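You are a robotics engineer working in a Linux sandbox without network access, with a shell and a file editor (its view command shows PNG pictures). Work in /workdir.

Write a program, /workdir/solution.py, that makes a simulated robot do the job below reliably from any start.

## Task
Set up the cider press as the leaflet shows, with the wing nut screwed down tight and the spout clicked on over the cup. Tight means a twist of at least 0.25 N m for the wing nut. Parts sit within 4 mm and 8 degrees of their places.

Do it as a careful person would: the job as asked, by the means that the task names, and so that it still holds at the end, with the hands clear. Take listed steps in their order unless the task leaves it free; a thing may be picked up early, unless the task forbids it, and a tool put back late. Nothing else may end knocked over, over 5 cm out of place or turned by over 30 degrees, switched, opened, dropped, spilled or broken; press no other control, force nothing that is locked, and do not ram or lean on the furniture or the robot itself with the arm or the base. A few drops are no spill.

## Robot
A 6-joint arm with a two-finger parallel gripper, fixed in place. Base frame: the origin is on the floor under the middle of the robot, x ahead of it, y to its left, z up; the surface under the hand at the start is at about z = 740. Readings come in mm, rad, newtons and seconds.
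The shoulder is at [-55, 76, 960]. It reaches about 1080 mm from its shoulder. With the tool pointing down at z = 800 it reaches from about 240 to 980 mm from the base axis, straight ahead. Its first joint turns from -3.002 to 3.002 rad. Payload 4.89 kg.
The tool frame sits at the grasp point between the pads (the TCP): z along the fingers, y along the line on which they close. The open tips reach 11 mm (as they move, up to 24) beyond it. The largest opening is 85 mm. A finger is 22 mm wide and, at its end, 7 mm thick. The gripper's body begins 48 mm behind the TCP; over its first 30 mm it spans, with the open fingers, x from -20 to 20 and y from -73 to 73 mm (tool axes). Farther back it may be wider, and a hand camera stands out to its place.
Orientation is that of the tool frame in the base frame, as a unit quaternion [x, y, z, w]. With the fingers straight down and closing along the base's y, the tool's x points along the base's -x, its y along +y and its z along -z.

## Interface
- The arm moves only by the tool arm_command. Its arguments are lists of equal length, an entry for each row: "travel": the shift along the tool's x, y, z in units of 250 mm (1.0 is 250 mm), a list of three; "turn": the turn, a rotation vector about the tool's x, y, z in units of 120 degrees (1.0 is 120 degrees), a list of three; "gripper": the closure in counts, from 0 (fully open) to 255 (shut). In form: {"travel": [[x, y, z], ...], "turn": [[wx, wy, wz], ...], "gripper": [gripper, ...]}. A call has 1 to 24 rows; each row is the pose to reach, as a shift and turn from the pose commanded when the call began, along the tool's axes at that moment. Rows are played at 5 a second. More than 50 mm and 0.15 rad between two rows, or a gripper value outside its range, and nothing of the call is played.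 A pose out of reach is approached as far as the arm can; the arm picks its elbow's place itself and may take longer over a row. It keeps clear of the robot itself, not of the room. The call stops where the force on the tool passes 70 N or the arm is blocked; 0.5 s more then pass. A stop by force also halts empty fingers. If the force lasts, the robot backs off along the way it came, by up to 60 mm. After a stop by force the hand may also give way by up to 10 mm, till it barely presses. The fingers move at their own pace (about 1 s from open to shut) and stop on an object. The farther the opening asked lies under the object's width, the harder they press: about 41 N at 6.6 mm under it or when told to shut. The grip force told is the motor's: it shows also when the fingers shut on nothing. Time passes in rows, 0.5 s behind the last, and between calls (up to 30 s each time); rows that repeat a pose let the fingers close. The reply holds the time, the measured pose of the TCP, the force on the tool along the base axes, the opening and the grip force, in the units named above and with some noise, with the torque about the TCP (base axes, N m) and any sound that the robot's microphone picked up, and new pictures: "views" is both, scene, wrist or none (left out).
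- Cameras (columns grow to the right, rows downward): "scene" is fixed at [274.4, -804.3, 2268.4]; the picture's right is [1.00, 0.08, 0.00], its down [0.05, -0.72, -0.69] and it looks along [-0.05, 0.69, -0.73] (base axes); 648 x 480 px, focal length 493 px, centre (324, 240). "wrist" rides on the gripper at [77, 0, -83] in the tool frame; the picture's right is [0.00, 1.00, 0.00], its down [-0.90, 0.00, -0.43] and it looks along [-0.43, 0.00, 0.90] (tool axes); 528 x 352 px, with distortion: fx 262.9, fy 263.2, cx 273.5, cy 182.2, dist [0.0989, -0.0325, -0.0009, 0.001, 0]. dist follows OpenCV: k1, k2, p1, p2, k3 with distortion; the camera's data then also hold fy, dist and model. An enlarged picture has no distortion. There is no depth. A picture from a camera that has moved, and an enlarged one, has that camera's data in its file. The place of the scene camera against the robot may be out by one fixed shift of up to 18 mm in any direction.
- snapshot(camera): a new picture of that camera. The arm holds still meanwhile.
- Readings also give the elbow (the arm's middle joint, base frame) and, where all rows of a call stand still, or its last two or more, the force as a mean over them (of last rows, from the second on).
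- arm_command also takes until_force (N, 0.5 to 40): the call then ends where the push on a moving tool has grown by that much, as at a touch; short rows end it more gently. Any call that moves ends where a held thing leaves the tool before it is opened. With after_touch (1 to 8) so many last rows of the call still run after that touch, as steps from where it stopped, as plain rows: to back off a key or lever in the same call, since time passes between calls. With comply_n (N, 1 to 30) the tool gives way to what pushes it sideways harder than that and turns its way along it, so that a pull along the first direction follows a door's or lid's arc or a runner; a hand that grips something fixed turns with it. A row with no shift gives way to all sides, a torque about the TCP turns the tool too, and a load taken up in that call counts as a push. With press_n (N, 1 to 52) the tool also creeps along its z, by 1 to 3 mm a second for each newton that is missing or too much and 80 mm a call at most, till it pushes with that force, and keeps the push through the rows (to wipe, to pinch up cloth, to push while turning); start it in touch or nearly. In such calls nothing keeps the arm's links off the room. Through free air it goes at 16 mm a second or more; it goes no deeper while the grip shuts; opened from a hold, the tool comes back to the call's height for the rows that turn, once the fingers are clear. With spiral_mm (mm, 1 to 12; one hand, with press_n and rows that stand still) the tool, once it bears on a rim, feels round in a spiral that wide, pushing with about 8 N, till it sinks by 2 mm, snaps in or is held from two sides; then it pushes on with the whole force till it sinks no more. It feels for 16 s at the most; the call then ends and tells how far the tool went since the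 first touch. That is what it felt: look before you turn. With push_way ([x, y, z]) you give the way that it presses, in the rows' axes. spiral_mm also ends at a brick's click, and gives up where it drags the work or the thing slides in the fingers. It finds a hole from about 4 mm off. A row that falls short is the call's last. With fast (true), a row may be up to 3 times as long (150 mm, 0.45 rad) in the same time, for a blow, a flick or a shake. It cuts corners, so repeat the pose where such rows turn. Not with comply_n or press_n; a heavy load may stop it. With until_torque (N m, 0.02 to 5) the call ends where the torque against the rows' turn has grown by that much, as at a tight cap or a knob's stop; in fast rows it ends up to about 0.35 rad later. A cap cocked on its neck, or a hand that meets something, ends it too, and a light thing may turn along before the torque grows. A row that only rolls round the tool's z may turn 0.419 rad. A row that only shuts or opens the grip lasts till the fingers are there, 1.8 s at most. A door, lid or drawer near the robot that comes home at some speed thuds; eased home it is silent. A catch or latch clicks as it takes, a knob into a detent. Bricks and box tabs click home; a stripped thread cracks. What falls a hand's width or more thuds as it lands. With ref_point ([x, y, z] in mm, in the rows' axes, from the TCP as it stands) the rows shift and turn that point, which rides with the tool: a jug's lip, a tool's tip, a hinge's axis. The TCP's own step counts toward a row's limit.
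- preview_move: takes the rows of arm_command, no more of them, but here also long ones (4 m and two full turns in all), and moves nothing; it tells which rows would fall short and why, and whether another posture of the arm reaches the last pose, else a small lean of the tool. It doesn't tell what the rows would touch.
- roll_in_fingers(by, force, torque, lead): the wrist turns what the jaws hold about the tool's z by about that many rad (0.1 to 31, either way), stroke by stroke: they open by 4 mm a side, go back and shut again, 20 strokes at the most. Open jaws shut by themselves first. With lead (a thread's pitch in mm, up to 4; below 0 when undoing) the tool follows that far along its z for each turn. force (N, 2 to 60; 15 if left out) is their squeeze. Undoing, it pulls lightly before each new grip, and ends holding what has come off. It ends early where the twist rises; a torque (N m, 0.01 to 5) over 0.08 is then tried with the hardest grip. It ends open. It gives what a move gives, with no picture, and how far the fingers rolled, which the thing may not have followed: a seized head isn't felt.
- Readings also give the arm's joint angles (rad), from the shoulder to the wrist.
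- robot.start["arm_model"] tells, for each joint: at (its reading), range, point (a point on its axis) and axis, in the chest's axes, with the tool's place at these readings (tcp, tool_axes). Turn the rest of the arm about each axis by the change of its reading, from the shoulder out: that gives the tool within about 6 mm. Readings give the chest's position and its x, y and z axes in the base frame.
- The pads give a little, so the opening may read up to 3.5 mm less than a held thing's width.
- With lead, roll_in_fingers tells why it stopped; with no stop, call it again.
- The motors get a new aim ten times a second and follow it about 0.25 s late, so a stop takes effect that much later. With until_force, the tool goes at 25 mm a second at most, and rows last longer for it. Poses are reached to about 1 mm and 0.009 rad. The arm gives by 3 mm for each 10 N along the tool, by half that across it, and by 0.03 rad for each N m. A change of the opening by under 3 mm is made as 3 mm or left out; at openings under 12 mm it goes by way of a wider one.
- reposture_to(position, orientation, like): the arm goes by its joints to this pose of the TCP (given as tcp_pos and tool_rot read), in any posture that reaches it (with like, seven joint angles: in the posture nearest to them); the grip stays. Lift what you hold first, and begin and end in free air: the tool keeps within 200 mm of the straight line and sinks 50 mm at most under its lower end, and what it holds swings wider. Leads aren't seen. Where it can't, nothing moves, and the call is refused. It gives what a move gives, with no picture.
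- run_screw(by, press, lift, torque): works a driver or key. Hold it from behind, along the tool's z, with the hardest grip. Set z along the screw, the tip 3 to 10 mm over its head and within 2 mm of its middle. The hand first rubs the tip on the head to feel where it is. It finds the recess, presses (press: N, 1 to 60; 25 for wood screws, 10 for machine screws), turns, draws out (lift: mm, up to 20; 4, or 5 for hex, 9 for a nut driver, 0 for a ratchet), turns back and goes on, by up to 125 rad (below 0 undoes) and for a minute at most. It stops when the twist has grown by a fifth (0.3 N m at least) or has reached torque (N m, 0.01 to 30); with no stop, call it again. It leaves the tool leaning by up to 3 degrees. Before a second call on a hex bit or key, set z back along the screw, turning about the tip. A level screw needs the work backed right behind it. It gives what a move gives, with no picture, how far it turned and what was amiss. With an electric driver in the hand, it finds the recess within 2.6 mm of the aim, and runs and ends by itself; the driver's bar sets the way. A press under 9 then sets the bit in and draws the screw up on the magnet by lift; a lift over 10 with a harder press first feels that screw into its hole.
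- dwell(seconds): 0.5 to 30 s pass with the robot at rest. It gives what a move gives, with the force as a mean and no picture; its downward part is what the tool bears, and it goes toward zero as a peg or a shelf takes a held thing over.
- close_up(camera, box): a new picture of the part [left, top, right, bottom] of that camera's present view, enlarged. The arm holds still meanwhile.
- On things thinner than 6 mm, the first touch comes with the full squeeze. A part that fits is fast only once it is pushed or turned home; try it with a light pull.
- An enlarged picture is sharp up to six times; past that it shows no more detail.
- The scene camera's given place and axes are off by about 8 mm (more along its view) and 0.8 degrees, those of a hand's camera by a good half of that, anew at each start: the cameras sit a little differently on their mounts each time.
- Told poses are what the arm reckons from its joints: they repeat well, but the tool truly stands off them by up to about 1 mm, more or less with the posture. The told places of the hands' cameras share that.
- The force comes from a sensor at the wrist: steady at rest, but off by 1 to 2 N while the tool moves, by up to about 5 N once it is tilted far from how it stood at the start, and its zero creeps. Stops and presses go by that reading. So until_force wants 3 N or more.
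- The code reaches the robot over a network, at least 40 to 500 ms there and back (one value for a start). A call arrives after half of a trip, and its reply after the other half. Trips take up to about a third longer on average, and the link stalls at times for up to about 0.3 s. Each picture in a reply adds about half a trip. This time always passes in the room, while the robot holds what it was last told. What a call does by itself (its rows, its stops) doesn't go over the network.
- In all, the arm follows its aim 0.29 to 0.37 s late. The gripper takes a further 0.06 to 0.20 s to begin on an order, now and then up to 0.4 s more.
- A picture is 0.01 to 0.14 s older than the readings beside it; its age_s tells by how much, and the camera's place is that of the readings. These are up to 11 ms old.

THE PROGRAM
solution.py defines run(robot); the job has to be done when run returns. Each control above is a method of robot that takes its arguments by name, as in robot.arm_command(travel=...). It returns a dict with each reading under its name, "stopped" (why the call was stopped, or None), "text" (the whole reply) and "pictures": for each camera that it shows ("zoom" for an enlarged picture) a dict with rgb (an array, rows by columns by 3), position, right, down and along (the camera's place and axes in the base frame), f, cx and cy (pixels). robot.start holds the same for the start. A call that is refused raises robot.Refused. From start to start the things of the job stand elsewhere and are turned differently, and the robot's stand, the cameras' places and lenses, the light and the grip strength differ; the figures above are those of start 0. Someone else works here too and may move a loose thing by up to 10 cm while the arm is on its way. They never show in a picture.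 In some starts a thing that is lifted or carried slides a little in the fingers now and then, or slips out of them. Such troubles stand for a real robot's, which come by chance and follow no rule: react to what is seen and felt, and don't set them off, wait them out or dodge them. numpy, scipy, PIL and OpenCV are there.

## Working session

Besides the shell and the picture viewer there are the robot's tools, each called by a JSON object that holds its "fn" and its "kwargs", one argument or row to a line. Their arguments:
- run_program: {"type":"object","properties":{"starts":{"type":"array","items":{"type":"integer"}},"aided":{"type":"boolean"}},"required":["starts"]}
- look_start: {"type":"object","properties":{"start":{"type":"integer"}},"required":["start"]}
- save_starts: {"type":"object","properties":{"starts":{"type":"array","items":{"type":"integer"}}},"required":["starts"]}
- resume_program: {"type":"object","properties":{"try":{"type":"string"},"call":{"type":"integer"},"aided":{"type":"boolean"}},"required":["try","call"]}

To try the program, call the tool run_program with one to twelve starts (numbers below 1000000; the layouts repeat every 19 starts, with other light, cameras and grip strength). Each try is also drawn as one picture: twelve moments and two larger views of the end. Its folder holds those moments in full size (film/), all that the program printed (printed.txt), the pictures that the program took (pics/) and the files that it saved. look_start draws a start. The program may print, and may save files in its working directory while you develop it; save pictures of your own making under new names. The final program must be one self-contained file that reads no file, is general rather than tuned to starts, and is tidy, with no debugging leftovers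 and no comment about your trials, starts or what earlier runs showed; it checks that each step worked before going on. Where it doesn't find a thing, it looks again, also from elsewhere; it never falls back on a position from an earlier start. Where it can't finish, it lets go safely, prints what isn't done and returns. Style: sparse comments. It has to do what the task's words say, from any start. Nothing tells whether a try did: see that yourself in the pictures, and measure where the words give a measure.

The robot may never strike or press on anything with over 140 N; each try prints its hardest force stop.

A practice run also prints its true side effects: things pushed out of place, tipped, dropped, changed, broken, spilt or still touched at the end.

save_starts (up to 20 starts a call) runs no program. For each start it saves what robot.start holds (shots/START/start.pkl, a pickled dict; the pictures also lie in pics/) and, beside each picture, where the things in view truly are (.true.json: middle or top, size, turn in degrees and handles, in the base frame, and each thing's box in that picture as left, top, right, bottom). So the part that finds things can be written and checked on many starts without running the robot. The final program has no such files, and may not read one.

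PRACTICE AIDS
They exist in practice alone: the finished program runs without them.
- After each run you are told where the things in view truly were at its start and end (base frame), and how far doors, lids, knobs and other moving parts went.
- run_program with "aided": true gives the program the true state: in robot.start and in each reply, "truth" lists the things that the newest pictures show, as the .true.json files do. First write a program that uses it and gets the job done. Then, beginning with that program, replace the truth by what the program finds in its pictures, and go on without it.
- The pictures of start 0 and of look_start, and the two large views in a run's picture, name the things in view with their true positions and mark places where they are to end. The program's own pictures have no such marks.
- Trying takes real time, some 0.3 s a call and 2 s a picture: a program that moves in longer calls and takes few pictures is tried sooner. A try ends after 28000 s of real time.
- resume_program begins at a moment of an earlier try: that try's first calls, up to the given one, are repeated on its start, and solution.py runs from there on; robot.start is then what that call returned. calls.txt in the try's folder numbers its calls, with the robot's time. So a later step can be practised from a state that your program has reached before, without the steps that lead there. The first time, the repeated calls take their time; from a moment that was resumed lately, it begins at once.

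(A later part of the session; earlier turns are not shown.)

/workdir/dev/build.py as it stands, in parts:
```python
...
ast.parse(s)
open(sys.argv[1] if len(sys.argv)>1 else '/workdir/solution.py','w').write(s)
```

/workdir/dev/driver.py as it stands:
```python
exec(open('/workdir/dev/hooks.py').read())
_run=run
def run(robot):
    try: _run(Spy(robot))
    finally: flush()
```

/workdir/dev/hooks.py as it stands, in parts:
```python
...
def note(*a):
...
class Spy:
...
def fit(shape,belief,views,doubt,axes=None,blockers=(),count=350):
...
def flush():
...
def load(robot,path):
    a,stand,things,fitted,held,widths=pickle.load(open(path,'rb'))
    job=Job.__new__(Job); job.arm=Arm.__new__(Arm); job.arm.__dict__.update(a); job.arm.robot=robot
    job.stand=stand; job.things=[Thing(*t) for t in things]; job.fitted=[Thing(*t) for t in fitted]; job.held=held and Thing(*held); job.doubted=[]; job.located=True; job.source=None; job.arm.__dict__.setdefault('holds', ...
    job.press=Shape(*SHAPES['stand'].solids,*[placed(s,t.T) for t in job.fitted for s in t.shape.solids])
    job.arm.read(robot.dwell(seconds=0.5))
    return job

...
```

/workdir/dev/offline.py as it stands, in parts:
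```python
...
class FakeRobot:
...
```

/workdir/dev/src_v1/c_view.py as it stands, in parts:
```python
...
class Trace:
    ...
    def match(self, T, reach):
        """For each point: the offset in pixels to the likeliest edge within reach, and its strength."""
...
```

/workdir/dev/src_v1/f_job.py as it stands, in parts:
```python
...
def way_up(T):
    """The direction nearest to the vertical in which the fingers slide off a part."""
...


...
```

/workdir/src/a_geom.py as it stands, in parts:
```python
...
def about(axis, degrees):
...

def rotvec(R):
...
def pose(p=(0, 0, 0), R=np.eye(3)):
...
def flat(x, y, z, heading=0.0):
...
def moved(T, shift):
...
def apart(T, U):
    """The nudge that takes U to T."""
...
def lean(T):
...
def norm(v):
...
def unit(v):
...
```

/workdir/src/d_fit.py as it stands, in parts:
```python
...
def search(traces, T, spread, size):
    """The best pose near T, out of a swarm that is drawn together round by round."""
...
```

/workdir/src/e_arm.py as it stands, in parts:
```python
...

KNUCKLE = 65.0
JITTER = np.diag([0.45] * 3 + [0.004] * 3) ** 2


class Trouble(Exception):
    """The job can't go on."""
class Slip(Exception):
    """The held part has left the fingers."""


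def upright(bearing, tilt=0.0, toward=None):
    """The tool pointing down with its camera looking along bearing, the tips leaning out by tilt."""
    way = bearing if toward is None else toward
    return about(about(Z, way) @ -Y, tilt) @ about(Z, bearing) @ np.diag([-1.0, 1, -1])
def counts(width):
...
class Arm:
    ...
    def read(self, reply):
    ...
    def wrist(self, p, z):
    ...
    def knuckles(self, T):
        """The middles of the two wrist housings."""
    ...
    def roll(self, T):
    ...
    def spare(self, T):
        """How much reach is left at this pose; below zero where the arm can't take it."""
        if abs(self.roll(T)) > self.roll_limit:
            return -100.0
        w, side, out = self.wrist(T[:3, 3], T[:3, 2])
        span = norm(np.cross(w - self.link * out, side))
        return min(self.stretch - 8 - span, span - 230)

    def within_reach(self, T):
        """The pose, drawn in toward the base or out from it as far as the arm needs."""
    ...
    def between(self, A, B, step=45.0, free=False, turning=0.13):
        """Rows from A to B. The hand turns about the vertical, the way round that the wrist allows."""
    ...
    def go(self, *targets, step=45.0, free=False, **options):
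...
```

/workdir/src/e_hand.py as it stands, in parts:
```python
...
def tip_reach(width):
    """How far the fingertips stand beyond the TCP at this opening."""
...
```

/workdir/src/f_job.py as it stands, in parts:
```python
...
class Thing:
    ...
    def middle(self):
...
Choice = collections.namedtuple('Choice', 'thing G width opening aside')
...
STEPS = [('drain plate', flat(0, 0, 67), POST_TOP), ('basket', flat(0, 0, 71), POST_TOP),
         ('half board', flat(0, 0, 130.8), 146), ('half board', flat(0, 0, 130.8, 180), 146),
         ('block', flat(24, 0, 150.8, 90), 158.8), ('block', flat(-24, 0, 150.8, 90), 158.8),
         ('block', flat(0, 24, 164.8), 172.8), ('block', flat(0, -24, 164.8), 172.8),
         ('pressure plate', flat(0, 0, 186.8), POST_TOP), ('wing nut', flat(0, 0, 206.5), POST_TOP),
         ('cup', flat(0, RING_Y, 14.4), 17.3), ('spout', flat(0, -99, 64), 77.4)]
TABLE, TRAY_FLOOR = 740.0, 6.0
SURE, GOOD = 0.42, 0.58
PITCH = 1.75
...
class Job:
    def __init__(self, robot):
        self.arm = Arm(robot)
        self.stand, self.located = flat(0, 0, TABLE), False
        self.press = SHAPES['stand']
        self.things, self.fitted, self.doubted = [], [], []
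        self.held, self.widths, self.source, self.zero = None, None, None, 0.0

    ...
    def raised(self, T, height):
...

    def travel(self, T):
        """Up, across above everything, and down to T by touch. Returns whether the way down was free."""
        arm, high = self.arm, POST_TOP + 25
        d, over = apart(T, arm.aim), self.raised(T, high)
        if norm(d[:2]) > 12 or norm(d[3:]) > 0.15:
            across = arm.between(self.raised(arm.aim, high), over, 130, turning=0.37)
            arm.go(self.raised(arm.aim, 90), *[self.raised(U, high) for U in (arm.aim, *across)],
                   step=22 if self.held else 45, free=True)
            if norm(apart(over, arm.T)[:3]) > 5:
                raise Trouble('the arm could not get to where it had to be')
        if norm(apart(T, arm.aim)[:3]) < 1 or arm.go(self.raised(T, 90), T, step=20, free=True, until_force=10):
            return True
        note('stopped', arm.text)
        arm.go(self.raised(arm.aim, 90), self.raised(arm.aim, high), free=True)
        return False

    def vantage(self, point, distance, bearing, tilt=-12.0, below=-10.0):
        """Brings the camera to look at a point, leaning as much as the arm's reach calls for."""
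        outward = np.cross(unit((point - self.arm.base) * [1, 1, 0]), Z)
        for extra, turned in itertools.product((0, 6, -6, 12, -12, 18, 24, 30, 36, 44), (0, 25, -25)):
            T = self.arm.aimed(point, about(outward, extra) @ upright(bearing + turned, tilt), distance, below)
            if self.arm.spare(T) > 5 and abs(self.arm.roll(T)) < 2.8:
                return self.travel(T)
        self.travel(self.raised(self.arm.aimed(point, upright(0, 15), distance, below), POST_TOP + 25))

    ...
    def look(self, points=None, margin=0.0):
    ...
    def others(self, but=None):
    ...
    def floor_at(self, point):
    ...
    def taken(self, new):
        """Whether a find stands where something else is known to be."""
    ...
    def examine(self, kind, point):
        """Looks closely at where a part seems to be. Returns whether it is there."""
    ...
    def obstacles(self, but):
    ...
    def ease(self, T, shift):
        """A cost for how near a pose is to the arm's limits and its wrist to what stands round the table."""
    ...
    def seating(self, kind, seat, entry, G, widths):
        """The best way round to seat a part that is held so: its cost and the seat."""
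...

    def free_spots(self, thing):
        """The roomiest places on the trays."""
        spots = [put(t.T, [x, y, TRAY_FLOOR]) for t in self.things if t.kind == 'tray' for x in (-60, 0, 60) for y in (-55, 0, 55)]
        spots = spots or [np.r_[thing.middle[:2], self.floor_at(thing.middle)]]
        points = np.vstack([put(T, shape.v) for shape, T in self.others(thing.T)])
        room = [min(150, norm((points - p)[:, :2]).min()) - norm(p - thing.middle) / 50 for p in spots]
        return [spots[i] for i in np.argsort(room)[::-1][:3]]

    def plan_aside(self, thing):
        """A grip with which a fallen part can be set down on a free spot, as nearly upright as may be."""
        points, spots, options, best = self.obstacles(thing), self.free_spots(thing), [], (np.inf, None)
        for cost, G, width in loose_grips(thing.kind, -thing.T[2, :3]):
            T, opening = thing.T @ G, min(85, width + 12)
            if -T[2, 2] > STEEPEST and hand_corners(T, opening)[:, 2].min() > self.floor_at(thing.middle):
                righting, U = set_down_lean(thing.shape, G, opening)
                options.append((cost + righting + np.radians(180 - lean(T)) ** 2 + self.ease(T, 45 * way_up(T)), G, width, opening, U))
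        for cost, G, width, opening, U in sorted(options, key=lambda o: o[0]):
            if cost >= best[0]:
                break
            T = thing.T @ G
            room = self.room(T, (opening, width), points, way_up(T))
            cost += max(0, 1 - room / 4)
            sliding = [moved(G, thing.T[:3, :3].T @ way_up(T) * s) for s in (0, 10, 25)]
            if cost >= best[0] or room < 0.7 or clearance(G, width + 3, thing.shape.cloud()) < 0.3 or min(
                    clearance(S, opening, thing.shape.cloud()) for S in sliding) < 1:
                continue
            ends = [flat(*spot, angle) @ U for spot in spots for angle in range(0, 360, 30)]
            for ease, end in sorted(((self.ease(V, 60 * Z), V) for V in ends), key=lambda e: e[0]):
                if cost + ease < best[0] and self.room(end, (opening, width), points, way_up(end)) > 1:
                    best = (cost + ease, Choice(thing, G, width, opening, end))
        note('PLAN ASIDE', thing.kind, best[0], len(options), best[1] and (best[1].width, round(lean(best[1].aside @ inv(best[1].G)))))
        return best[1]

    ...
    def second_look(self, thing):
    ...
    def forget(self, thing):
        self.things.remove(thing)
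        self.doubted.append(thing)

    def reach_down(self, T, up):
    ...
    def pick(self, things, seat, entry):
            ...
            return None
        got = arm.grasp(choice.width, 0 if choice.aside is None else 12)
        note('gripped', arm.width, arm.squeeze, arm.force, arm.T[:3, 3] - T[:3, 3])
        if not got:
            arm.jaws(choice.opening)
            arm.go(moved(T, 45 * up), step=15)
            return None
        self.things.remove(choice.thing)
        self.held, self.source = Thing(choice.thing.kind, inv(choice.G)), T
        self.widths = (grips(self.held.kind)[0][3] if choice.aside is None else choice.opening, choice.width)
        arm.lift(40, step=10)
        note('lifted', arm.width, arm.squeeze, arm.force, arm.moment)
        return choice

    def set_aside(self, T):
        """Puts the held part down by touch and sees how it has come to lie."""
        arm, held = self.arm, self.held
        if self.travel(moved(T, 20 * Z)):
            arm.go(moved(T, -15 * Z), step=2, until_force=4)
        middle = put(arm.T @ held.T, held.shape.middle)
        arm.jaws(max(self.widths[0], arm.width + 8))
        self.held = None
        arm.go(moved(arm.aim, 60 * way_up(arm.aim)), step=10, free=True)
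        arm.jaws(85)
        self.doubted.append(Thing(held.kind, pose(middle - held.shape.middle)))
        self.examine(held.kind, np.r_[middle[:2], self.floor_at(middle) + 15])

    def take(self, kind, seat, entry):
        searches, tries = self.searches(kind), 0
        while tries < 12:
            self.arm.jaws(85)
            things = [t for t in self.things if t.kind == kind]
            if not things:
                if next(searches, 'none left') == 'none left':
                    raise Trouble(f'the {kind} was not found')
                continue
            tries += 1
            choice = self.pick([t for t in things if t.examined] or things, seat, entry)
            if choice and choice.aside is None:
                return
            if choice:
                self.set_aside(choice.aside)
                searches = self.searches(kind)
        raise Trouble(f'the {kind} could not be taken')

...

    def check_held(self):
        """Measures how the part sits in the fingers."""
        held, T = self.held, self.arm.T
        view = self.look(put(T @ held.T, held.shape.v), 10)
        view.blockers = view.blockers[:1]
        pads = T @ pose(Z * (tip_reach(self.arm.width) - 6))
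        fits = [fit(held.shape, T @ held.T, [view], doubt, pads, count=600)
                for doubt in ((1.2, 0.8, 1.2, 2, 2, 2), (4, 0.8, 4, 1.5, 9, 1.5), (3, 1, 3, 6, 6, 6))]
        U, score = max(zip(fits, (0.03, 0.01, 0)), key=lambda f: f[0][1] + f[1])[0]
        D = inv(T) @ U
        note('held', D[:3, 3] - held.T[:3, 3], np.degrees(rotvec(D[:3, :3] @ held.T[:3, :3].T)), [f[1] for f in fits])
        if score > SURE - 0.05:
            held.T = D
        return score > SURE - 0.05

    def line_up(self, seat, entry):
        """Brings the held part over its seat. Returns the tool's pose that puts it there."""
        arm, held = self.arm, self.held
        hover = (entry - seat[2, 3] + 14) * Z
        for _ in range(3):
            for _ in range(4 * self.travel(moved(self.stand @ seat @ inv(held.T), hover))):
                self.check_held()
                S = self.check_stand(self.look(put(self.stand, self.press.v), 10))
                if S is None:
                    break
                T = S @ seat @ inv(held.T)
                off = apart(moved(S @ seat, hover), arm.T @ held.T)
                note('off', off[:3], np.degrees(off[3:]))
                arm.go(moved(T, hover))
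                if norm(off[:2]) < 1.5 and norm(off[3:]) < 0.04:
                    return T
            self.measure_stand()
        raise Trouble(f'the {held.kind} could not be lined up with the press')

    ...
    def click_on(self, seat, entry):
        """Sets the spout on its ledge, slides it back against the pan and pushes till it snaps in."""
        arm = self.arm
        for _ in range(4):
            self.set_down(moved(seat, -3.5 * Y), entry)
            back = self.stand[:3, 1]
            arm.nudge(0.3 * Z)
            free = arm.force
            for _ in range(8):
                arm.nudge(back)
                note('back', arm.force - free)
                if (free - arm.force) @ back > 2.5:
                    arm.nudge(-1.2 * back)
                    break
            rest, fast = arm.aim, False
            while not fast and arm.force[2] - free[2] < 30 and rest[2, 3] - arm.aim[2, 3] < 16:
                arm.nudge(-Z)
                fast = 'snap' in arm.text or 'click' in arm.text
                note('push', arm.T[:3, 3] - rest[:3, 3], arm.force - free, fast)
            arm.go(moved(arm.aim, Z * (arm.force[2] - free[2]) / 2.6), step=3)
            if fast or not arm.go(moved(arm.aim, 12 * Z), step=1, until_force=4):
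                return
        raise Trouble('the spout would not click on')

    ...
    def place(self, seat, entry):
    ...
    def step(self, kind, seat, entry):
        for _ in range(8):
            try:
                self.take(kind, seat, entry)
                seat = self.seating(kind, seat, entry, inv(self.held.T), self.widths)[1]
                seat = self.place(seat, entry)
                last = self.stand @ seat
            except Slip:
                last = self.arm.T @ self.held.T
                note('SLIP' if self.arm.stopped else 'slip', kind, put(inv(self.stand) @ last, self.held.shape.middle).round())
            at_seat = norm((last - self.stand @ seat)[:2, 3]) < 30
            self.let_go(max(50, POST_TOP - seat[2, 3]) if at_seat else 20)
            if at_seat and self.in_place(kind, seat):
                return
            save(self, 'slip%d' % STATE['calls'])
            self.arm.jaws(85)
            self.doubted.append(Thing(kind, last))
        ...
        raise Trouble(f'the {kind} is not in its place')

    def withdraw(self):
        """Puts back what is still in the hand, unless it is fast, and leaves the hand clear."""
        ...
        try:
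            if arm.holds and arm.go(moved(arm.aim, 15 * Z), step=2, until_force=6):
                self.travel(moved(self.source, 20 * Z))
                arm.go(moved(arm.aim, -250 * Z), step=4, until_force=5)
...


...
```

```bash
cd /workdir; cat > /tmp/t3.py <<'E'
import sys,glob,re,numpy as np,collections
D=collections.defaultdict(list)
for pat in ['019','023','024']:
  for f in sorted(glob.glob(f'/workdir/runs/{pat}*/notes.txt')):
    for l in open(f):
        m=re.match(r'\[(\d+) p(\d+)\] (.*)',l)
        if not m: continue
        t=m.group(3)
        if t.startswith('plan '): kind=' '.join(t.split()[1:-1])
        if t.startswith('refit'): pre=[float(x) for x in re.findall(r'-?\d+\.?\d*',t)][0]
        if t.startswith('held '):
            v=[float(x) for x in re.findall(r'-?\d+\.?\d*',t)]
            D[kind].append((round(max(v[6:9])/pre,2),pre,max(v[6:9]),f.split('/')[-2]))
for k,L in D.items(): print(k,sorted(L)[:6], np.median([x[0] for x in L]))
E
python3 /tmp/t3.py
```

```text
drain plate [(1.03, 0.7, 0.72, '024_start24'), (1.04, 0.67, 0.7, '023_start0'), (1.06, 0.72, 0.76, '019_start8'), (1.07, 0.67, 0.72, '024_start29'), (1.07, 0.68, 0.73, '019_start13'), (1.07, 0.68, 0.73, '024_start26')] 1.11
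basket [(0.82, 0.51, 0.42, '019_start9'), (0.85, 0.6, 0.51, '024_start21'), (0.85, 0.6, 0.51, '024_start21'), (0.86, 0.51, 0.44, '019_start9'), (0.86, 0.51, 0.44, '023_start9'), (0.86, 0.51, 0.44, '023_start9')] 0.93
half board [(0.84, 0.73, 0.61, '019_start9'), (0.86, 0.72, 0.62, '023_start9'), (0.86, 0.73, 0.63, '019_start9'), (0.86, 0.85, 0.73, '019_start11'), (0.86, 0.9, 0.77, '024_start23'), (0.87, 0.86, 0.75, '023_start0')] 0.92
block [(0.42, 0.9, 0.38, '024_start19'), (0.48, 0.9, 0.43, '024_start19'), (0.54, 0.9, 0.49, '024_start19'), (0.54, 0.9, 0.49, '024_start19'), (0.87, 0.93, 0.81, '019_start10'), (0.88, 0.88, 0.77, '024_start22')] 1.005
pressure plate [(0.95, 0.81, 0.77, '019_start12'), (0.96, 0.84, 0.81, '019_start15'), (0.98, 0.81, 0.79, '019_start8'), (0.99, 0.7, 0.69, '019_start9'), (0.99, 0.79, 0.78, '023_start12'), (1.0, 0.7, 0.7, '023_start9')] 1.04
wing nut [(1.02, 0.8, 0.82, '019_start11'), (1.02, 0.83, 0.85, '019_start15'), (1.04, 0.81, 0.84, '023_start12'), (1.04, 0.82, 0.85, '019_start16'), (1.04, 0.82, 0.85, '024_start20'), (1.04, 0.82, 0.85, '024_start30')] 1.06
cup [(0.91, 0.87, 0.79, '024_start28'), (0.94, 0.88, 0.83, '019_start10'), (0.98, 0.86, 0.84, '024_start23'), (0.99, 0.76, 0.75, '024_start29'), (0.99, 0.78, 0.77, '019_start12'), (0.99, 0.78, 0.77, '024_start21')] 1.01
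spout [(1.05, 0.73, 0.77, '019_start13'), (1.08, 0.74, 0.8, '019_start15'), (1.11, 0.74, 0.82, '024_start21'), (1.12, 0.74, 0.83, '024_start23'), (1.12, 0.74, 0.83, '024_start28'), (1.13, 0.68, 0.77, '024_start22')] 1.17
```

```bash
cd /workdir; cat > solution.py <<'E'
exec(open('/workdir/dev/hooks.py').read())
def run(robot):
    job=Job(robot); arm=job.arm; rng=np.random.default_rng(0); out=[]
    for k in range(6):
        p=about(Z,rng.uniform(-10,55))@[rng.uniform(520,950),0,0]+Z*1080
        H=arm.within_reach(pose(p,upright(np.degrees(np.arctan2(p[1],p[0])))))
        arm.go(H,free=True); H=arm.aim
        n=0
        while n<70:
            R=about(unit(np.r_[rng.normal(size=2),0]),rng.uniform(35,68))@upright(rng.uniform(0,360))
            T=pose(H[:3,3]-Z*rng.uniform(0,310),R)
            if arm.spare(T)<5: continue
            n+=1
            rows=arm.between(H,T,200,turning=0.5)
            if any(arm.spare(U)<0 for U in rows): continue
            steps=[inv(H)@U for U in rows]
            try:
                r=robot.preview_move(travel=[(D[:3,3]/250).tolist() for D in steps],turn=[(rotvec(D[:3,:3])/np.radians(120)).tolist() for D in steps],gripper=[0]*len(steps))
            except robot.Refused as e: print('refused',e); continue
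            out.append((T,len(rows),r['text']))
    pickle.dump(out,open('prev.pkl','wb'))
    print(len(out),sum('body' in o[2] for o in out)); print(out[0][2]); print([o[2] for o in out if 'body' in o[2]][:2])
E
```

```text
(no output)
```

{"fn": "run_program", "kwargs": {
  "starts": [0]
}}

```text
start 0: the program ran to its end; ended at 198 s after 426 calls; force stops 0; side effects: none; picture: runs/025_start0/film.png
truly, at the start (base frame, mm): cider press stand middle [614.0, 317.0, 852.0], turned -45.0 degrees; drain plate middle [421.0, 414.0, 756.0], turned -45.0 degrees; apple pulp basket middle [412.0, 582.0, 783.0], turned -45.0 degrees; half board middle [818.0, 228.0, 760.0], turned -45.0 degrees; half board middle [914.0, 132.0, 760.0], turned -45.0 degrees; press block middle [690.0, 163.0, 757.0], turned 45.0 degrees; press block middle [724.0, 129.0, 757.0], turned 45.0 degrees; press block middle [746.0, 50.0, 757.0], turned -24.0 degrees; press block middle [815.0, 141.0, 757.0], turned 147.0 degrees; pressure plate middle [872.0, 45.0, 756.0], turned -45.0 degrees; cider cup middle [552.0, 511.0, 766.0], turned 120.0 degrees; wing nut middle [822.0, -89.0, 754.0], turned -3.0 degrees; juice spout middle [270.0, 487.0, 758.0], turned 22.0 degrees; painted tray middle [412.0, 504.0, 747.0], turned -45.0 degrees; coffee jug middle [337.0, 973.0, 975.0], turned 45.0 degrees
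truly, at the end (base frame, mm): cider press stand middle [614.0, 317.0, 852.0], turned -45.0 degrees; drain plate middle [421.0, 414.0, 756.0], turned -45.0 degrees; apple pulp basket middle [412.0, 582.0, 783.0], turned -45.0 degrees; half board middle [818.0, 228.0, 760.0], turned -45.0 degrees; half board middle [914.0, 132.0, 760.0], turned -45.0 degrees; press block middle [690.0, 163.0, 757.0], turned 45.0 degrees; press block middle [724.0, 129.0, 757.0], turned 45.0 degrees; press block middle [746.0, 50.0, 757.0], turned -24.0 degrees; press block middle [815.0, 141.0, 757.0], turned 147.0 degrees; pressure plate middle [872.0, 45.0, 756.0], turned -45.0 degrees; cider cup middle [552.0, 511.0, 766.0], turned 120.0 degrees; wing nut middle [822.0, -89.0, 754.0], turned -3.0 degrees; painted tray middle [801.0, 115.0, 747.0], turned -45.0 degrees
420 5
every row is in reach
["would fall short: row 8 (row 8: the arm would meet the robot's body; short by 22.0 mm and 0.227 rad; no clear posture reaches the last pose from here; it does with the tool turned by [0.192, -0.087, 0.175] rad about the base axes)", "would fall short: row 8 (row 8: the arm would meet the robot's body; short by 4.0 mm and 0.14 rad; no clear posture reaches the last pose from here; it does with the tool turned by [0.175, -0.105, 0.157] rad about the base axes)"]
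```

```bash
cd /workdir; cp dev/driver.py solution.py; cat > /tmp/t4.py <<'E'
exec(open('/workdir/dev/offline.py').read())
arm=Arm(FakeRobot(0)); out=pickle.load(open('/workdir/runs/025_start0/prev.pkl','rb'))
out.append((pose([619.3, 386.9, 1058.8],Rotation.from_quat([0.766, -0.305, 0.532, 0.195]).as_matrix()),0,'touch'))
L=[]
for T,n,t in out:
    w,side,o=arm.wrist(T[:3,3],T[:3,2]); k=arm.knuckles(T)
    cam=put(T,[85,0,-110])
    L.append((round(norm(cam-(k[1]-side*arm.offset))),round(np.degrees(np.arcsin(T[:3,2]@side))),round(np.degrees(arm.roll(T))),round(180-lean(T)),n,t[:95]))
print(arm.offset,arm.link,arm.hand)
for l in sorted(L)[:22]: print(l)
print([l for l in L if 'every' not in l[-1] and l not in sorted(L)[:22]])
E
python3 /tmp/t4.py
```

```text
133.97833999999997 100.03661000000007 242.06182999999982
(39, -60, -38, 62, 5, 'every row is in reach')
(50, -59, -51, 59, 5, 'every row is in reach')
(58, -49, -35, 51, 4, 'every row is in reach')
(59, -50, -31, 67, 3, 'every row is in reach')
(62, -47, -47, 63, 5, 'every row is in reach')
(64, -45, -40, 64, 4, 'every row is in reach')
(65, -51, -61, 51, 5, 'every row is in reach')
(65, -47, -54, 51, 4, 'every row is in reach')
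(69, -44, -56, 55, 5, 'every row is in reach')
(72, -45, -28, 48, 4, 'every row is in reach')
(73, -42, -56, 53, 4, 'every row is in reach')
(78, -57, 1, 62, 4, 'every row is in reach')
(78, -43, -63, 47, 4, 'every row is in reach')
(80, -44, -19, 61, 3, 'every row is in reach')
(80, -39, -33, 51, 3, 'every row is in reach')
(81, -57, 3, 57, 3, 'every row is in reach')
(81, -43, -67, 51, 4, 'every row is in reach')
(81, -38, -38, 41, 4, 'every row is in reach')
(81, -37, -51, 62, 4, 'every row is in reach')
(84, -37, -34, 38, 3, 'every row is in reach')
(86, -38, -27, 47, 4, 'every row is in reach')
(92, -51, 1, 51, 3, 'every row is in reach')
[(278, 7, 170, 47, 9, 'would fall short: row 9 (row 9: joint 6 at its end (1 is at the shoulder); short by 1.0 mm and '), (297, 25, 168, 44, 9, 'would fall short: row 9 (row 9: joint 6 at its end (1 is at the shoulder); short by 1.0 mm and '), (193, -57, -169, 59, 9, 'would fall short: row 9 (row 9: joint 6 at its end (1 is at the shoulder); short by 2.0 mm and '), (312, 45, 168, 47, 9, 'would fall short: row 8, 9 (row 8: joint 6 at its end (1 is at the shoulder); short by 2.0 mm a'), (303, 27, 158, 54, 9, 'would fall short: row 9 (row 9: joint 6 at its end (1 is at the shoulder); short by 3.0 mm and '), (321, 55, 146, 57, 9, 'would fall short: row 9 (row 9: joint 6 at its end (1 is at the shoulder); short by 2.0 mm and '), (202, -44, -166, 48, 9, 'would fall short: row 9 (row 9: joint 6 at its end (1 is at the shoulder); short by 2.0 mm and '), (314, 37, 138, 54, 9, 'would fall short: row 9 (row 9: joint 6 at its end (1 is at the shoulder); short by 4.0 mm and '), (229, -34, 171, 48, 9, 'would fall short: row 9 (row 9: joint 6 at its end (1 is at the shoulder); short by 2.0 mm and '), (312, 36, 151, 45, 8, 'would fall short: row 8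 (row 8: joint 6 at its end (1 is at the shoulder); short by 2.0 mm and '), (174, -60, -148, 61, 8, "would fall short: row 8 (row 8: the arm would meet the robot's body; short by 22.0 mm and 0.227"), (165, -59, -139, 59, 8, "would fall short: row 8 (row 8: the arm would meet the robot's body; short by 4.0 mm and 0.14 r"), (150, -63, -125, 63, 7, "would fall short: row 7 (row 7: the arm would meet the robot's body; short by 32.0 mm and 0.314"), (317, 46, 151, 50, 9, 'would fall short: row 9 (row 9: joint 3 at its end (1 is at the shoulder); short by 13.0 mm and'), (163, -62, -137, 64, 8, "would fall short: row 8 (row 8: the arm would meet the robot's body; short by 4.0 mm and 0.105 "), (136, -62, 50, 64, 5, "would fall short: row 5 (row 5: the arm would meet the robot's body; short by 22.0 mm and 0.157"), (319, 49, 137, 66, 10, 'would fall short: row 10 (row 10: joint 6 at its end (1 is at the shoulder); short by 3.0 mm an'), (300, 19, 150, 54, 9, 'would fall short: row 9 (row 9: joint 6 at its end (1 is at the shoulder); short by 4.0 mm and '), (317, 44, 140, 50, 9, 'would fall short: row 9 (row 9: joint 6 at its end (1 is at the shoulder); short by 2.0 mm and '), (297, 22, 164, 36, 8, 'would fall short: row 8 (row 8: joint 6 at its end (1 is at the shoulder); short by 3.0 mm and '), (185, -56, -157, 65, 9, 'would fall short: row 9 (row 9: joint 6 at its end (1 is at the shoulder); short by 2.0 mm and '), (306, 28, 153, 63, 10, 'would fall short: row 10 (row 10: joint 6 at its end (1 is at the shoulder); short by 3.0 mm an'), (299, 25, 165, 38, 8, 'would fall short: row 8 (row 8: joint 6 at its end (1 is at the shoulder); short by 1.0 mm and '), (314, 43, 157, 46, 9, 'would fall short: row 9 (row 9: joint 6 at its end (1 is at the shoulder); short by 2.0 mm and '), (126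, -68, -104, 69, 0, 'touch')]
```

```bash
cd /workdir; cat >> /tmp/t4.py <<'E'
print('----')
for (T,n,t),l in sorted(zip(out,L),key=lambda z:abs(z[1][2]))[-60::2]: print(l[1:5],t[17:260] if 'every' not in t else '')
print(FakeRobot(0).start['arm_model']['range'])
E
python3 /tmp/t4.py | sed -n '/----/,$p'
```

```text
----
(40, 150, 46, 8) 
(-29, 151, 36, 7) 
(46, 151, 50, 9)  row 9 (row 9: joint 3 at its end (1 is at the shoulder); short by 13.0 mm and 5.271 rad; another posture of the arm reaches the last pose)
(16, 151, 49, 8) 
(-8, 153, 43, 8) 
(28, 153, 63, 10)  row 10 (row 10: joint 6 at its end (1 is at the shoulder); short by 3.0 mm and 0.576 rad; another posture of the arm reaches the last pose)
(-44, -154, 44, 8) 
(-7, 156, 59, 8) 
(7, -156, 49, 7) 
(-56, -157, 65, 9)  row 9 (row 9: joint 6 at its end (1 is at the shoulder); short by 2.0 mm and 0.314 rad; another posture of the arm reaches the last pose)
(27, 158, 54, 9)  row 9 (row 9: joint 6 at its end (1 is at the shoulder); short by 3.0 mm and 0.471 rad; another posture of the arm reaches the last pose)
(36, -159, 37, 7) 
(-60, -160, 63, 8) 
(-42, 160, 42, 7) 
(-24, 160, 43, 7) 
(-52, 161, 65, 7) 
(22, 161, 37, 8) 
(-24, -162, 38, 8) 
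(-57, 163, 57, 8) 
(-57, 164, 59, 8) 
(22, 164, 36, 8)  row 8 (row 8: joint 6 at its end (1 is at the shoulder); short by 3.0 mm and 0.297 rad; another posture of the arm reaches the last pose)
(25, 165, 38, 8)  row 8 (row 8: joint 6 at its end (1 is at the shoulder); short by 1.0 mm and 0.279 rad; another posture of the arm reaches the last pose)
(56, -166, 68, 9) 
(-29, -167, 45, 8) 
(45, 168, 47, 9)  row 8, 9 (row 8: joint 6 at its end (1 is at the shoulder); short by 2.0 mm and 0.489 rad; another posture of the arm reaches the last pose)
(-57, -169, 59, 9)  row 9 (row 9: joint 6 at its end (1 is at the shoulder); short by 2.0 mm and 0.157 rad; another posture of the arm reaches the last pose)
(-2, 169, 42, 8) 
(23, -170, 41, 7) 
(-34, 171, 48, 9)  row 9 (row 9: joint 6 at its end (1 is at the shoulder); short by 2.0 mm and 0.192 rad; another posture of the arm reaches the last pose)
(-40, 171, 42, 8) 
[[-2.96706, 2.96706], [-1.65806, 1.95477], [0.0, 0.0], [0.03491, 2.86234], [-1.15192, 4.76475], [-2.96706, 2.96706], [-3.05433, 3.05433]]
```

```bash
cd /workdir; python3 - <<'E'
p='src/e_arm.py'; s=open(p).read()
s=s.replace('''    """The held part has left the fingers."""
''','''    """The held part has left the fingers."""


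class Askew(Exception):
    """The held part had turned in the fingers and was put back."""
''')
s=s.replace('''        if abs(self.roll(T)) > self.roll_limit:
            return -100.0
        w, side, out = self.wrist(T[:3, 3], T[:3, 2])
''','''        w, side, out = self.wrist(T[:3, 3], T[:3, 2])
        if abs(self.roll(T)) > self.roll_limit or T[:3, 2] @ side < FOLDED:
            return -100.0
''')
s=s.replace('''KNUCKLE = 65.0
''','''KNUCKLE = 65.0
# Leaning farther than this to the forearm's side, the hand meets the arm.
FOLDED = -np.sin(np.radians(53))
''')
open(p,'w').write(s)

p='src/f_job.py'; s=open(p).read()
old=s[s.index("        if norm(d[:2]) > 12 or norm(d[3:]) > 0.15:"):s.index("        if norm(apart(T, arm.aim)[:3]) < 1 or")]
s=s.replace(old,'''        if (norm(d[:2]) > 12 or norm(d[3:]) > 0.15) and not self.cross(over):
            z = arm.aim[:3, 2]
            self.cross(pose(arm.aim[:3, 3], about(unit(np.cross(z, -Z)), 180 - lean(arm.aim)) @ arm.aim[:3, :3]))
            if not self.cross(over):
                raise Trouble('the arm could not get to where it had to be')
''')
s=s.replace('''    def travel(self, T):
        """Up, across above everything, and down to T by touch. Returns whether the way down was free."""
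        arm, high = self.arm, POST_TOP + 25
        d, over = apart(T, arm.aim), self.raised(T, high)
''','''    def cross(self, T):
        """Up and across above everything. Returns whether the hand got to T."""
        arm = self.arm
        across = arm.between(self.raised(arm.aim, HIGH), T, 130, turning=0.37)
        arm.go(self.raised(arm.aim, 90), *[self.raised(U, HIGH) for U in (arm.aim, *across)],
               step=22 if self.held else 45, free=True)
        return norm(apart(T, arm.T) * [1, 1, 1, 50, 50, 50]) < 6

    def travel(self, T):
        """Across to T and down to it by touch. Returns whether the way down was free."""
        arm = self.arm
        d, over = apart(T, arm.aim), self.raised(T, HIGH)
''')
s=s.replace("self.raised(arm.aim, 90), self.raised(arm.aim, high), free=True","self.raised(arm.aim, 90), self.raised(arm.aim, HIGH), free=True")
s=s.replace("distance, below), POST_TOP + 25))","distance, below), HIGH))")
s=s.replace("TABLE, TRAY_FLOOR = 740.0, 6.0\n","TABLE, TRAY_FLOOR, HIGH = 740.0, 6.0, POST_TOP + 25\n")

a=s.index("    def free_spots("); b=s.index("    def plan_aside(")
s=s[:a]+'''    def free_spots(self, thing):
        """The roomiest places on the trays."""
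        spots = [put(t.T, [x, y, TRAY_FLOOR]) for t in self.things if t.kind == 'tray' for x in (-60, 0, 60) for y in (-55, 0, 55)]
        spots = spots or [np.r_[thing.middle[:2], self.floor_at(thing.middle)]]
        points = np.vstack([put(T, shape.v) for shape, T in self.others(thing.T)])
        room = [min(150, norm((points - p)[:, :2]).min()) - norm(p - thing.middle) / 50 for p in spots]
        return [spots[i] for i in np.argsort(room)[::-1][:3]]

    def landing(self, thing, U, widths):
        """Where to set a thing aside with the tool at U over a floor at zero: the cost and the tool's pose."""
        points = self.obstacles(thing)
        ends = [flat(*spot, angle) @ U for spot in self.free_spots(thing) for angle in range(0, 360, 30)]
        ends = sorted(((self.ease(T, 60 * Z), T) for T in ends), key=lambda e: e[0])
        return next((e for e in ends if self.room(e[1], widths, points, way_up(e[1])) > 1), (np.inf, None))

'''+s[b:]
s=s.replace("points, spots, options, best = self.obstacles(thing), self.free_spots(thing), [], (np.inf, None)","points, options, best = self.obstacles(thing), [], (np.inf, None)")
old=s[s.index("            ends = [flat(*spot, angle) @ U for spot in spots"):s.index("        note('PLAN ASIDE'")]
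s=s.replace(old,'''            ease, end = self.landing(thing, U, (opening, width))
            if cost + ease < best[0]:
                best = (cost + ease, Choice(thing, G, width, opening, end))
''')
s=s.replace('''        self.held, self.source = Thing(choice.thing.kind, inv(choice.G)), T
''','''        self.held, self.choice = Thing(choice.thing.kind, inv(choice.G)), choice
''')
s=s.replace("self.held, self.widths, self.source, self.zero = None, None, None, 0.0","self.held, self.choice, self.widths, self.zero = None, None, None, 0.0")
s=s.replace('''    def set_aside(self, T):
        """Puts the held part down by touch and sees how it has come to lie."""
        arm, held = self.arm, self.held
        if self.travel(moved(T, 20 * Z)):
            arm.go(moved(T, -15 * Z), step=2, until_force=4)
''','''    def set_aside(self, T, above=20.0, force=4):
        """Puts the held part down by touch and sees how it has come to lie."""
        arm, held = self.arm, self.held
        if self.travel(arm.within_reach(moved(T, above * Z))):
            arm.go(moved(T, -15 * Z), step=2, until_force=force)
''')
s=s.replace('''    def take(self, kind, seat, entry):''','''    def put_back(self):
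        """Lays down a part that has turned in the fingers. It may hang low; the tray turns it back."""
        thing, hang = self.choice.thing, 2 * self.held.shape.radius
        T, self.held.T = thing.T @ self.choice.G, inv(self.choice.G)
        end = self.landing(thing, moved(T, -np.r_[T[:2, 3], self.floor_at(thing.middle)]), self.widths)[1]
        T = T if end is None else end
        self.cross(self.raised(self.arm.aim, HIGH + hang))
        self.cross(self.raised(T, HIGH + hang))
        self.set_aside(T, hang, 9)

    def take(self, kind, seat, entry):''')
old=s[s.index("    def check_held("):s.index("    def line_up(")]
s=s.replace(old,'''    def check_held(self):
        """Measures how the part sits in the fingers. Returns whether that is still much as it was taken."""
        held, T = self.held, self.arm.T
        view = self.look(put(T @ held.T, held.shape.v), 10)
        view.blockers = view.blockers[:1]
        pads = T @ pose(Z * (tip_reach(self.arm.width) - 6))
        fits = [fit(held.shape, T @ held.T, [view], doubt, pads, count=600)
                for doubt in ((1.2, 0.8, 1.2, 2, 2, 2), (4, 0.8, 4, 1.5, 9, 1.5), (3, 1, 3, 6, 6, 6))]
        U, score = max(zip(fits, (0.03, 0.01, 0)), key=lambda f: f[0][1] + f[1])[0]
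        note('held', (inv(T) @ U)[:3, 3] - held.T[:3, 3], np.degrees(rotvec((inv(T) @ U)[:3, :3] @ held.T[:3, :3].T)), [f[1] for f in fits])
        held.T = inv(T) @ U
        slid = apart(U @ self.choice.G @ inv(T) @ pads, pads)
        return score > 0.68 * self.choice.thing.score and norm(slid[:3]) < 8 and norm(slid[3:]) < np.radians(12)

''')
s=s.replace('''                self.check_held()
''','''                if not self.check_held():
                    note('ASKEW', held.kind)
                    self.put_back()
                    raise Askew
''')
s=s.replace('''                last = self.stand @ seat
            except Slip:''','''                last = self.stand @ seat
            except Askew:
                continue
            except Slip:''')
s=s.replace("self.travel(moved(self.source, 20 * Z))","self.travel(moved(self.choice.thing.T @ self.choice.G, 20 * Z))")
open(p,'w').write(s)
E
grep -n "source\|POST_TOP + 25" src/*.py; sed -i 's/job.source=None;/job.choice=None;/' dev/hooks.py; cat dev/driver.py > solution.py
```

```text
src/f_job.py:27:TABLE, TRAY_FLOOR, HIGH = 740.0, 6.0, POST_TOP + 25
```

{"fn": "run_program", "kwargs": {
  "starts": [19]
}}

```text
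start 19: the program ran to its end; ended at 1453 s after 653 calls; force stops 0; side effects: none; picture: runs/026_start19/film.png
truly, at the start (base frame, mm): cider press stand middle [614.0, 317.0, 852.0], turned -45.0 degrees; drain plate middle [421.0, 414.0, 756.0], turned -45.0 degrees; apple pulp basket middle [412.0, 582.0, 783.0], turned -45.0 degrees; half board middle [818.0, 228.0, 760.0], turned -45.0 degrees; half board middle [914.0, 132.0, 760.0], turned -45.0 degrees; press block middle [690.0, 163.0, 757.0], turned 45.0 degrees; press block middle [724.0, 129.0, 757.0], turned 45.0 degrees; press block middle [746.0, 50.0, 757.0], turned -24.0 degrees; press block middle [815.0, 142.0, 757.0], turned 147.0 degrees; pressure plate middle [872.0, 45.0, 756.0], turned -45.0 degrees; cider cup middle [552.0, 511.0, 766.0], turned 120.0 degrees; wing nut middle [822.0, -89.0, 754.0], turned -3.0 degrees; juice spout middle [269.0, 487.0, 758.0], turned 22.0 degrees
truly, at the end (base frame, mm): cider press stand middle [614.0, 317.0, 852.0], turned -45.0 degrees; drain plate middle [638.0, 342.0, 818.0], turned -45.0 degrees; apple pulp basket middle [639.0, 342.0, 849.0], turned -45.0 degrees; half board middle [659.0, 363.0, 885.0], turned -45.0 degrees; half board middle [617.0, 320.0, 885.0], turned 135.0 degrees; press block middle [622.0, 325.0, 916.0], turned 135.0 degrees; press block middle [622.0, 359.0, 902.0], turned 45.0 degrees; press block middle [656.0, 359.0, 916.0], turned 134.0 degrees; press block middle [656.0, 325.0, 902.0], turned -135.0 degrees; pressure plate middle [639.0, 341.0, 937.0], turned 45.0 degrees; cider cup middle [550.0, 254.0, 774.0], turned 101.0 degrees; wing nut middle [638.0, 341.0, 961.0],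 turned -32.0 degrees; juice spout middle [568.0, 272.0, 816.0], turned -45.0 degrees; painted tray middle [412.0, 504.0, 747.0], turned -45.0 degrees; painted tray middle [801.0, 115.0, 747.0], turned -45.0 degrees
[123 p30] SLIP half board [344.  48. 133.]
[139 p36] EXAMINED half board [292. 144.  14.] 1 0.73
[154 p38] SLIP half board [293. 143. 261.]
[171 p44] EXAMINED half board [297. 138.  13.] 0 0.76
[185 p46] SLIP half board [295. 135. 263.]
[202 p52] EXAMINED half board [293. 135.  15.] 0 0.69
[554 p111] SLIP spout [-280. -146.  260.]
[574 p117] EXAMINED spout [-318. -150.   17.] 3 0.7
[588 p119] SLIP spout [-318. -151.  131.]
[609 p125] EXAMINED spout [-319. -150.   17.] 2 0.71
The cider press is set up.
```

```bash
cd /workdir; grep -A1 -E "^\[208\] arm" runs/024_start19/log.txt | cut -c1-140; sed -i 's/        for _ in range(8):\n            try:/XX/' src/f_job.py; python3 - <<'E'
p='/workdir/src/f_job.py'; s=open(p).read()
s=s.replace("""        for _ in range(8):
            try:
                self.take""","""        for _ in range(12):
            try:
                self.take""")
open(p,'w').write(s)
import re
l=open('/workdir/runs/024_start19/log.txt').read()
m=re.search(r'\[208\] arm.*\n.*tcp_pos: (\[.*?\]) \| tool_rot: (\[.*?\])',l)
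open('/workdir/solution.py','w').write(f'''exec(open('/workdir/dev/hooks.py').read())
def run(robot):
    job=load(Spy(robot),'/workdir/runs/024_start19/s6.pkl'); arm=job.arm
    arm.aim=arm.T; arm.grip=counts(6.1); arm.holds=arm.width
    T=pose({m.group(1)},Rotation.from_quat({m.group(2)}).as_matrix())
    thing=min((t for t in job.things if t.kind=='block'),key=lambda t:norm(t.middle-T[:3,3])); thing.score=0.9
    job.things.remove(thing); G=inv(thing.T)@T
    job.choice=Choice(thing,G,18.1,29,None); job.held=Thing('block',inv(G)); job.widths=(23.1,18.1)
    kind,seat,entry=STEPS[6]
    seat=job.seating(kind,seat,entry,G,job.widths)[1]
    try: job.place(seat,entry)
    except Askew: print('askew')
    job.step(*STEPS[6]); job.withdraw(); flush()
''')
E
```

```text
[208] arm_command {}
   clock: 450.5 | tcp_pos: [775.0, 37.8, 783.0] | tool_rot: [0.207, 0.965, 0.033, -0.155] | force: [-0.8, -0.6, 0.6] | mean force: [-0.8, -0
```

{"fn": "resume_program", "kwargs": {
  "try": "024_start19",
  "call": 212
}}

```text
start 19: the program ran to its end; ended at 577 s after 44 calls; force stops 0; side effects: none; picture: runs/027_start19/film.png
truly, at the start (base frame, mm): cider press stand middle [614.0, 317.0, 852.0], turned -45.0 degrees; drain plate middle [421.0, 414.0, 756.0], turned -45.0 degrees; apple pulp basket middle [412.0, 582.0, 783.0], turned -45.0 degrees; half board middle [818.0, 228.0, 760.0], turned -45.0 degrees; half board middle [914.0, 132.0, 760.0], turned -45.0 degrees; press block middle [690.0, 163.0, 757.0], turned 45.0 degrees; press block middle [724.0, 129.0, 757.0], turned 45.0 degrees; press block middle [746.0, 50.0, 757.0], turned -24.0 degrees; press block middle [815.0, 142.0, 757.0], turned 147.0 degrees; pressure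 plate middle [872.0, 45.0, 756.0], turned -45.0 degrees; cider cup middle [552.0, 511.0, 766.0], turned 120.0 degrees; wing nut middle [822.0, -89.0, 754.0], turned -3.0 degrees; juice spout middle [269.0, 487.0, 758.0], turned 22.0 degrees
truly, at the end (base frame, mm): cider press stand middle [614.0, 317.0, 852.0], turned -45.0 degrees; drain plate middle [638.0, 342.0, 818.0], turned -45.0 degrees; apple pulp basket middle [639.0, 342.0, 849.0], turned -45.0 degrees; half board middle [660.0, 363.0, 885.0], turned -45.0 degrees; half board middle [618.0, 320.0, 885.0], turned 135.0 degrees; press block middle [656.0, 359.0, 916.0], turned 134.0 degrees; press block middle [622.0, 359.0, 902.0], turned 45.0 degrees; press block middle [435.0, 438.0, 757.0], turned 36.0 degrees; press block middle [656.0, 325.0, 902.0], turned -135.0 degrees; pressure plate middle [872.0, 45.0, 756.0], turned -45.0 degrees; cider cup middle [552.0, 511.0, 766.0], turned 120.0 degrees; wing nut middle [822.0, -89.0, 754.0], turned -3.0 degrees; juice spout middle [269.0, 487.0, 758.0], turned 22.0 degrees; cider press leaflet middle [864.0, 571.0, 873.0], turned -34.0 degrees; painted tray middle [412.0, 504.0, 747.0], turned -45.0 degrees; painted tray middle [801.0, 115.0, 747.0], turned -45.0 degrees
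[2 p1] ASKEW block
askew
```

```bash
cd /workdir; python3 - <<'E'
p='/workdir/src/f_job.py'; s=open(p).read()
s=s.replace("""        self.doubted.append(Thing(held.kind, pose(middle - held.shape.middle)))
        self.examine(held.kind, np.r_[middle[:2], self.floor_at(middle) + 15])
""","""        self.second_look(Thing(held.kind, flat(*middle[:2], self.floor_at(middle) + 15) @ pose(-held.shape.middle)))
""")
s=s.replace("""        self.things.remove(thing)
        self.doubted.append(thing)
""","""        self.things = [t for t in self.things if t is not thing]
        self.doubted.append(thing)
""")
open(p,'w').write(s)
E
cp dev/driver.py solution.py
```

```text
(no output)
```

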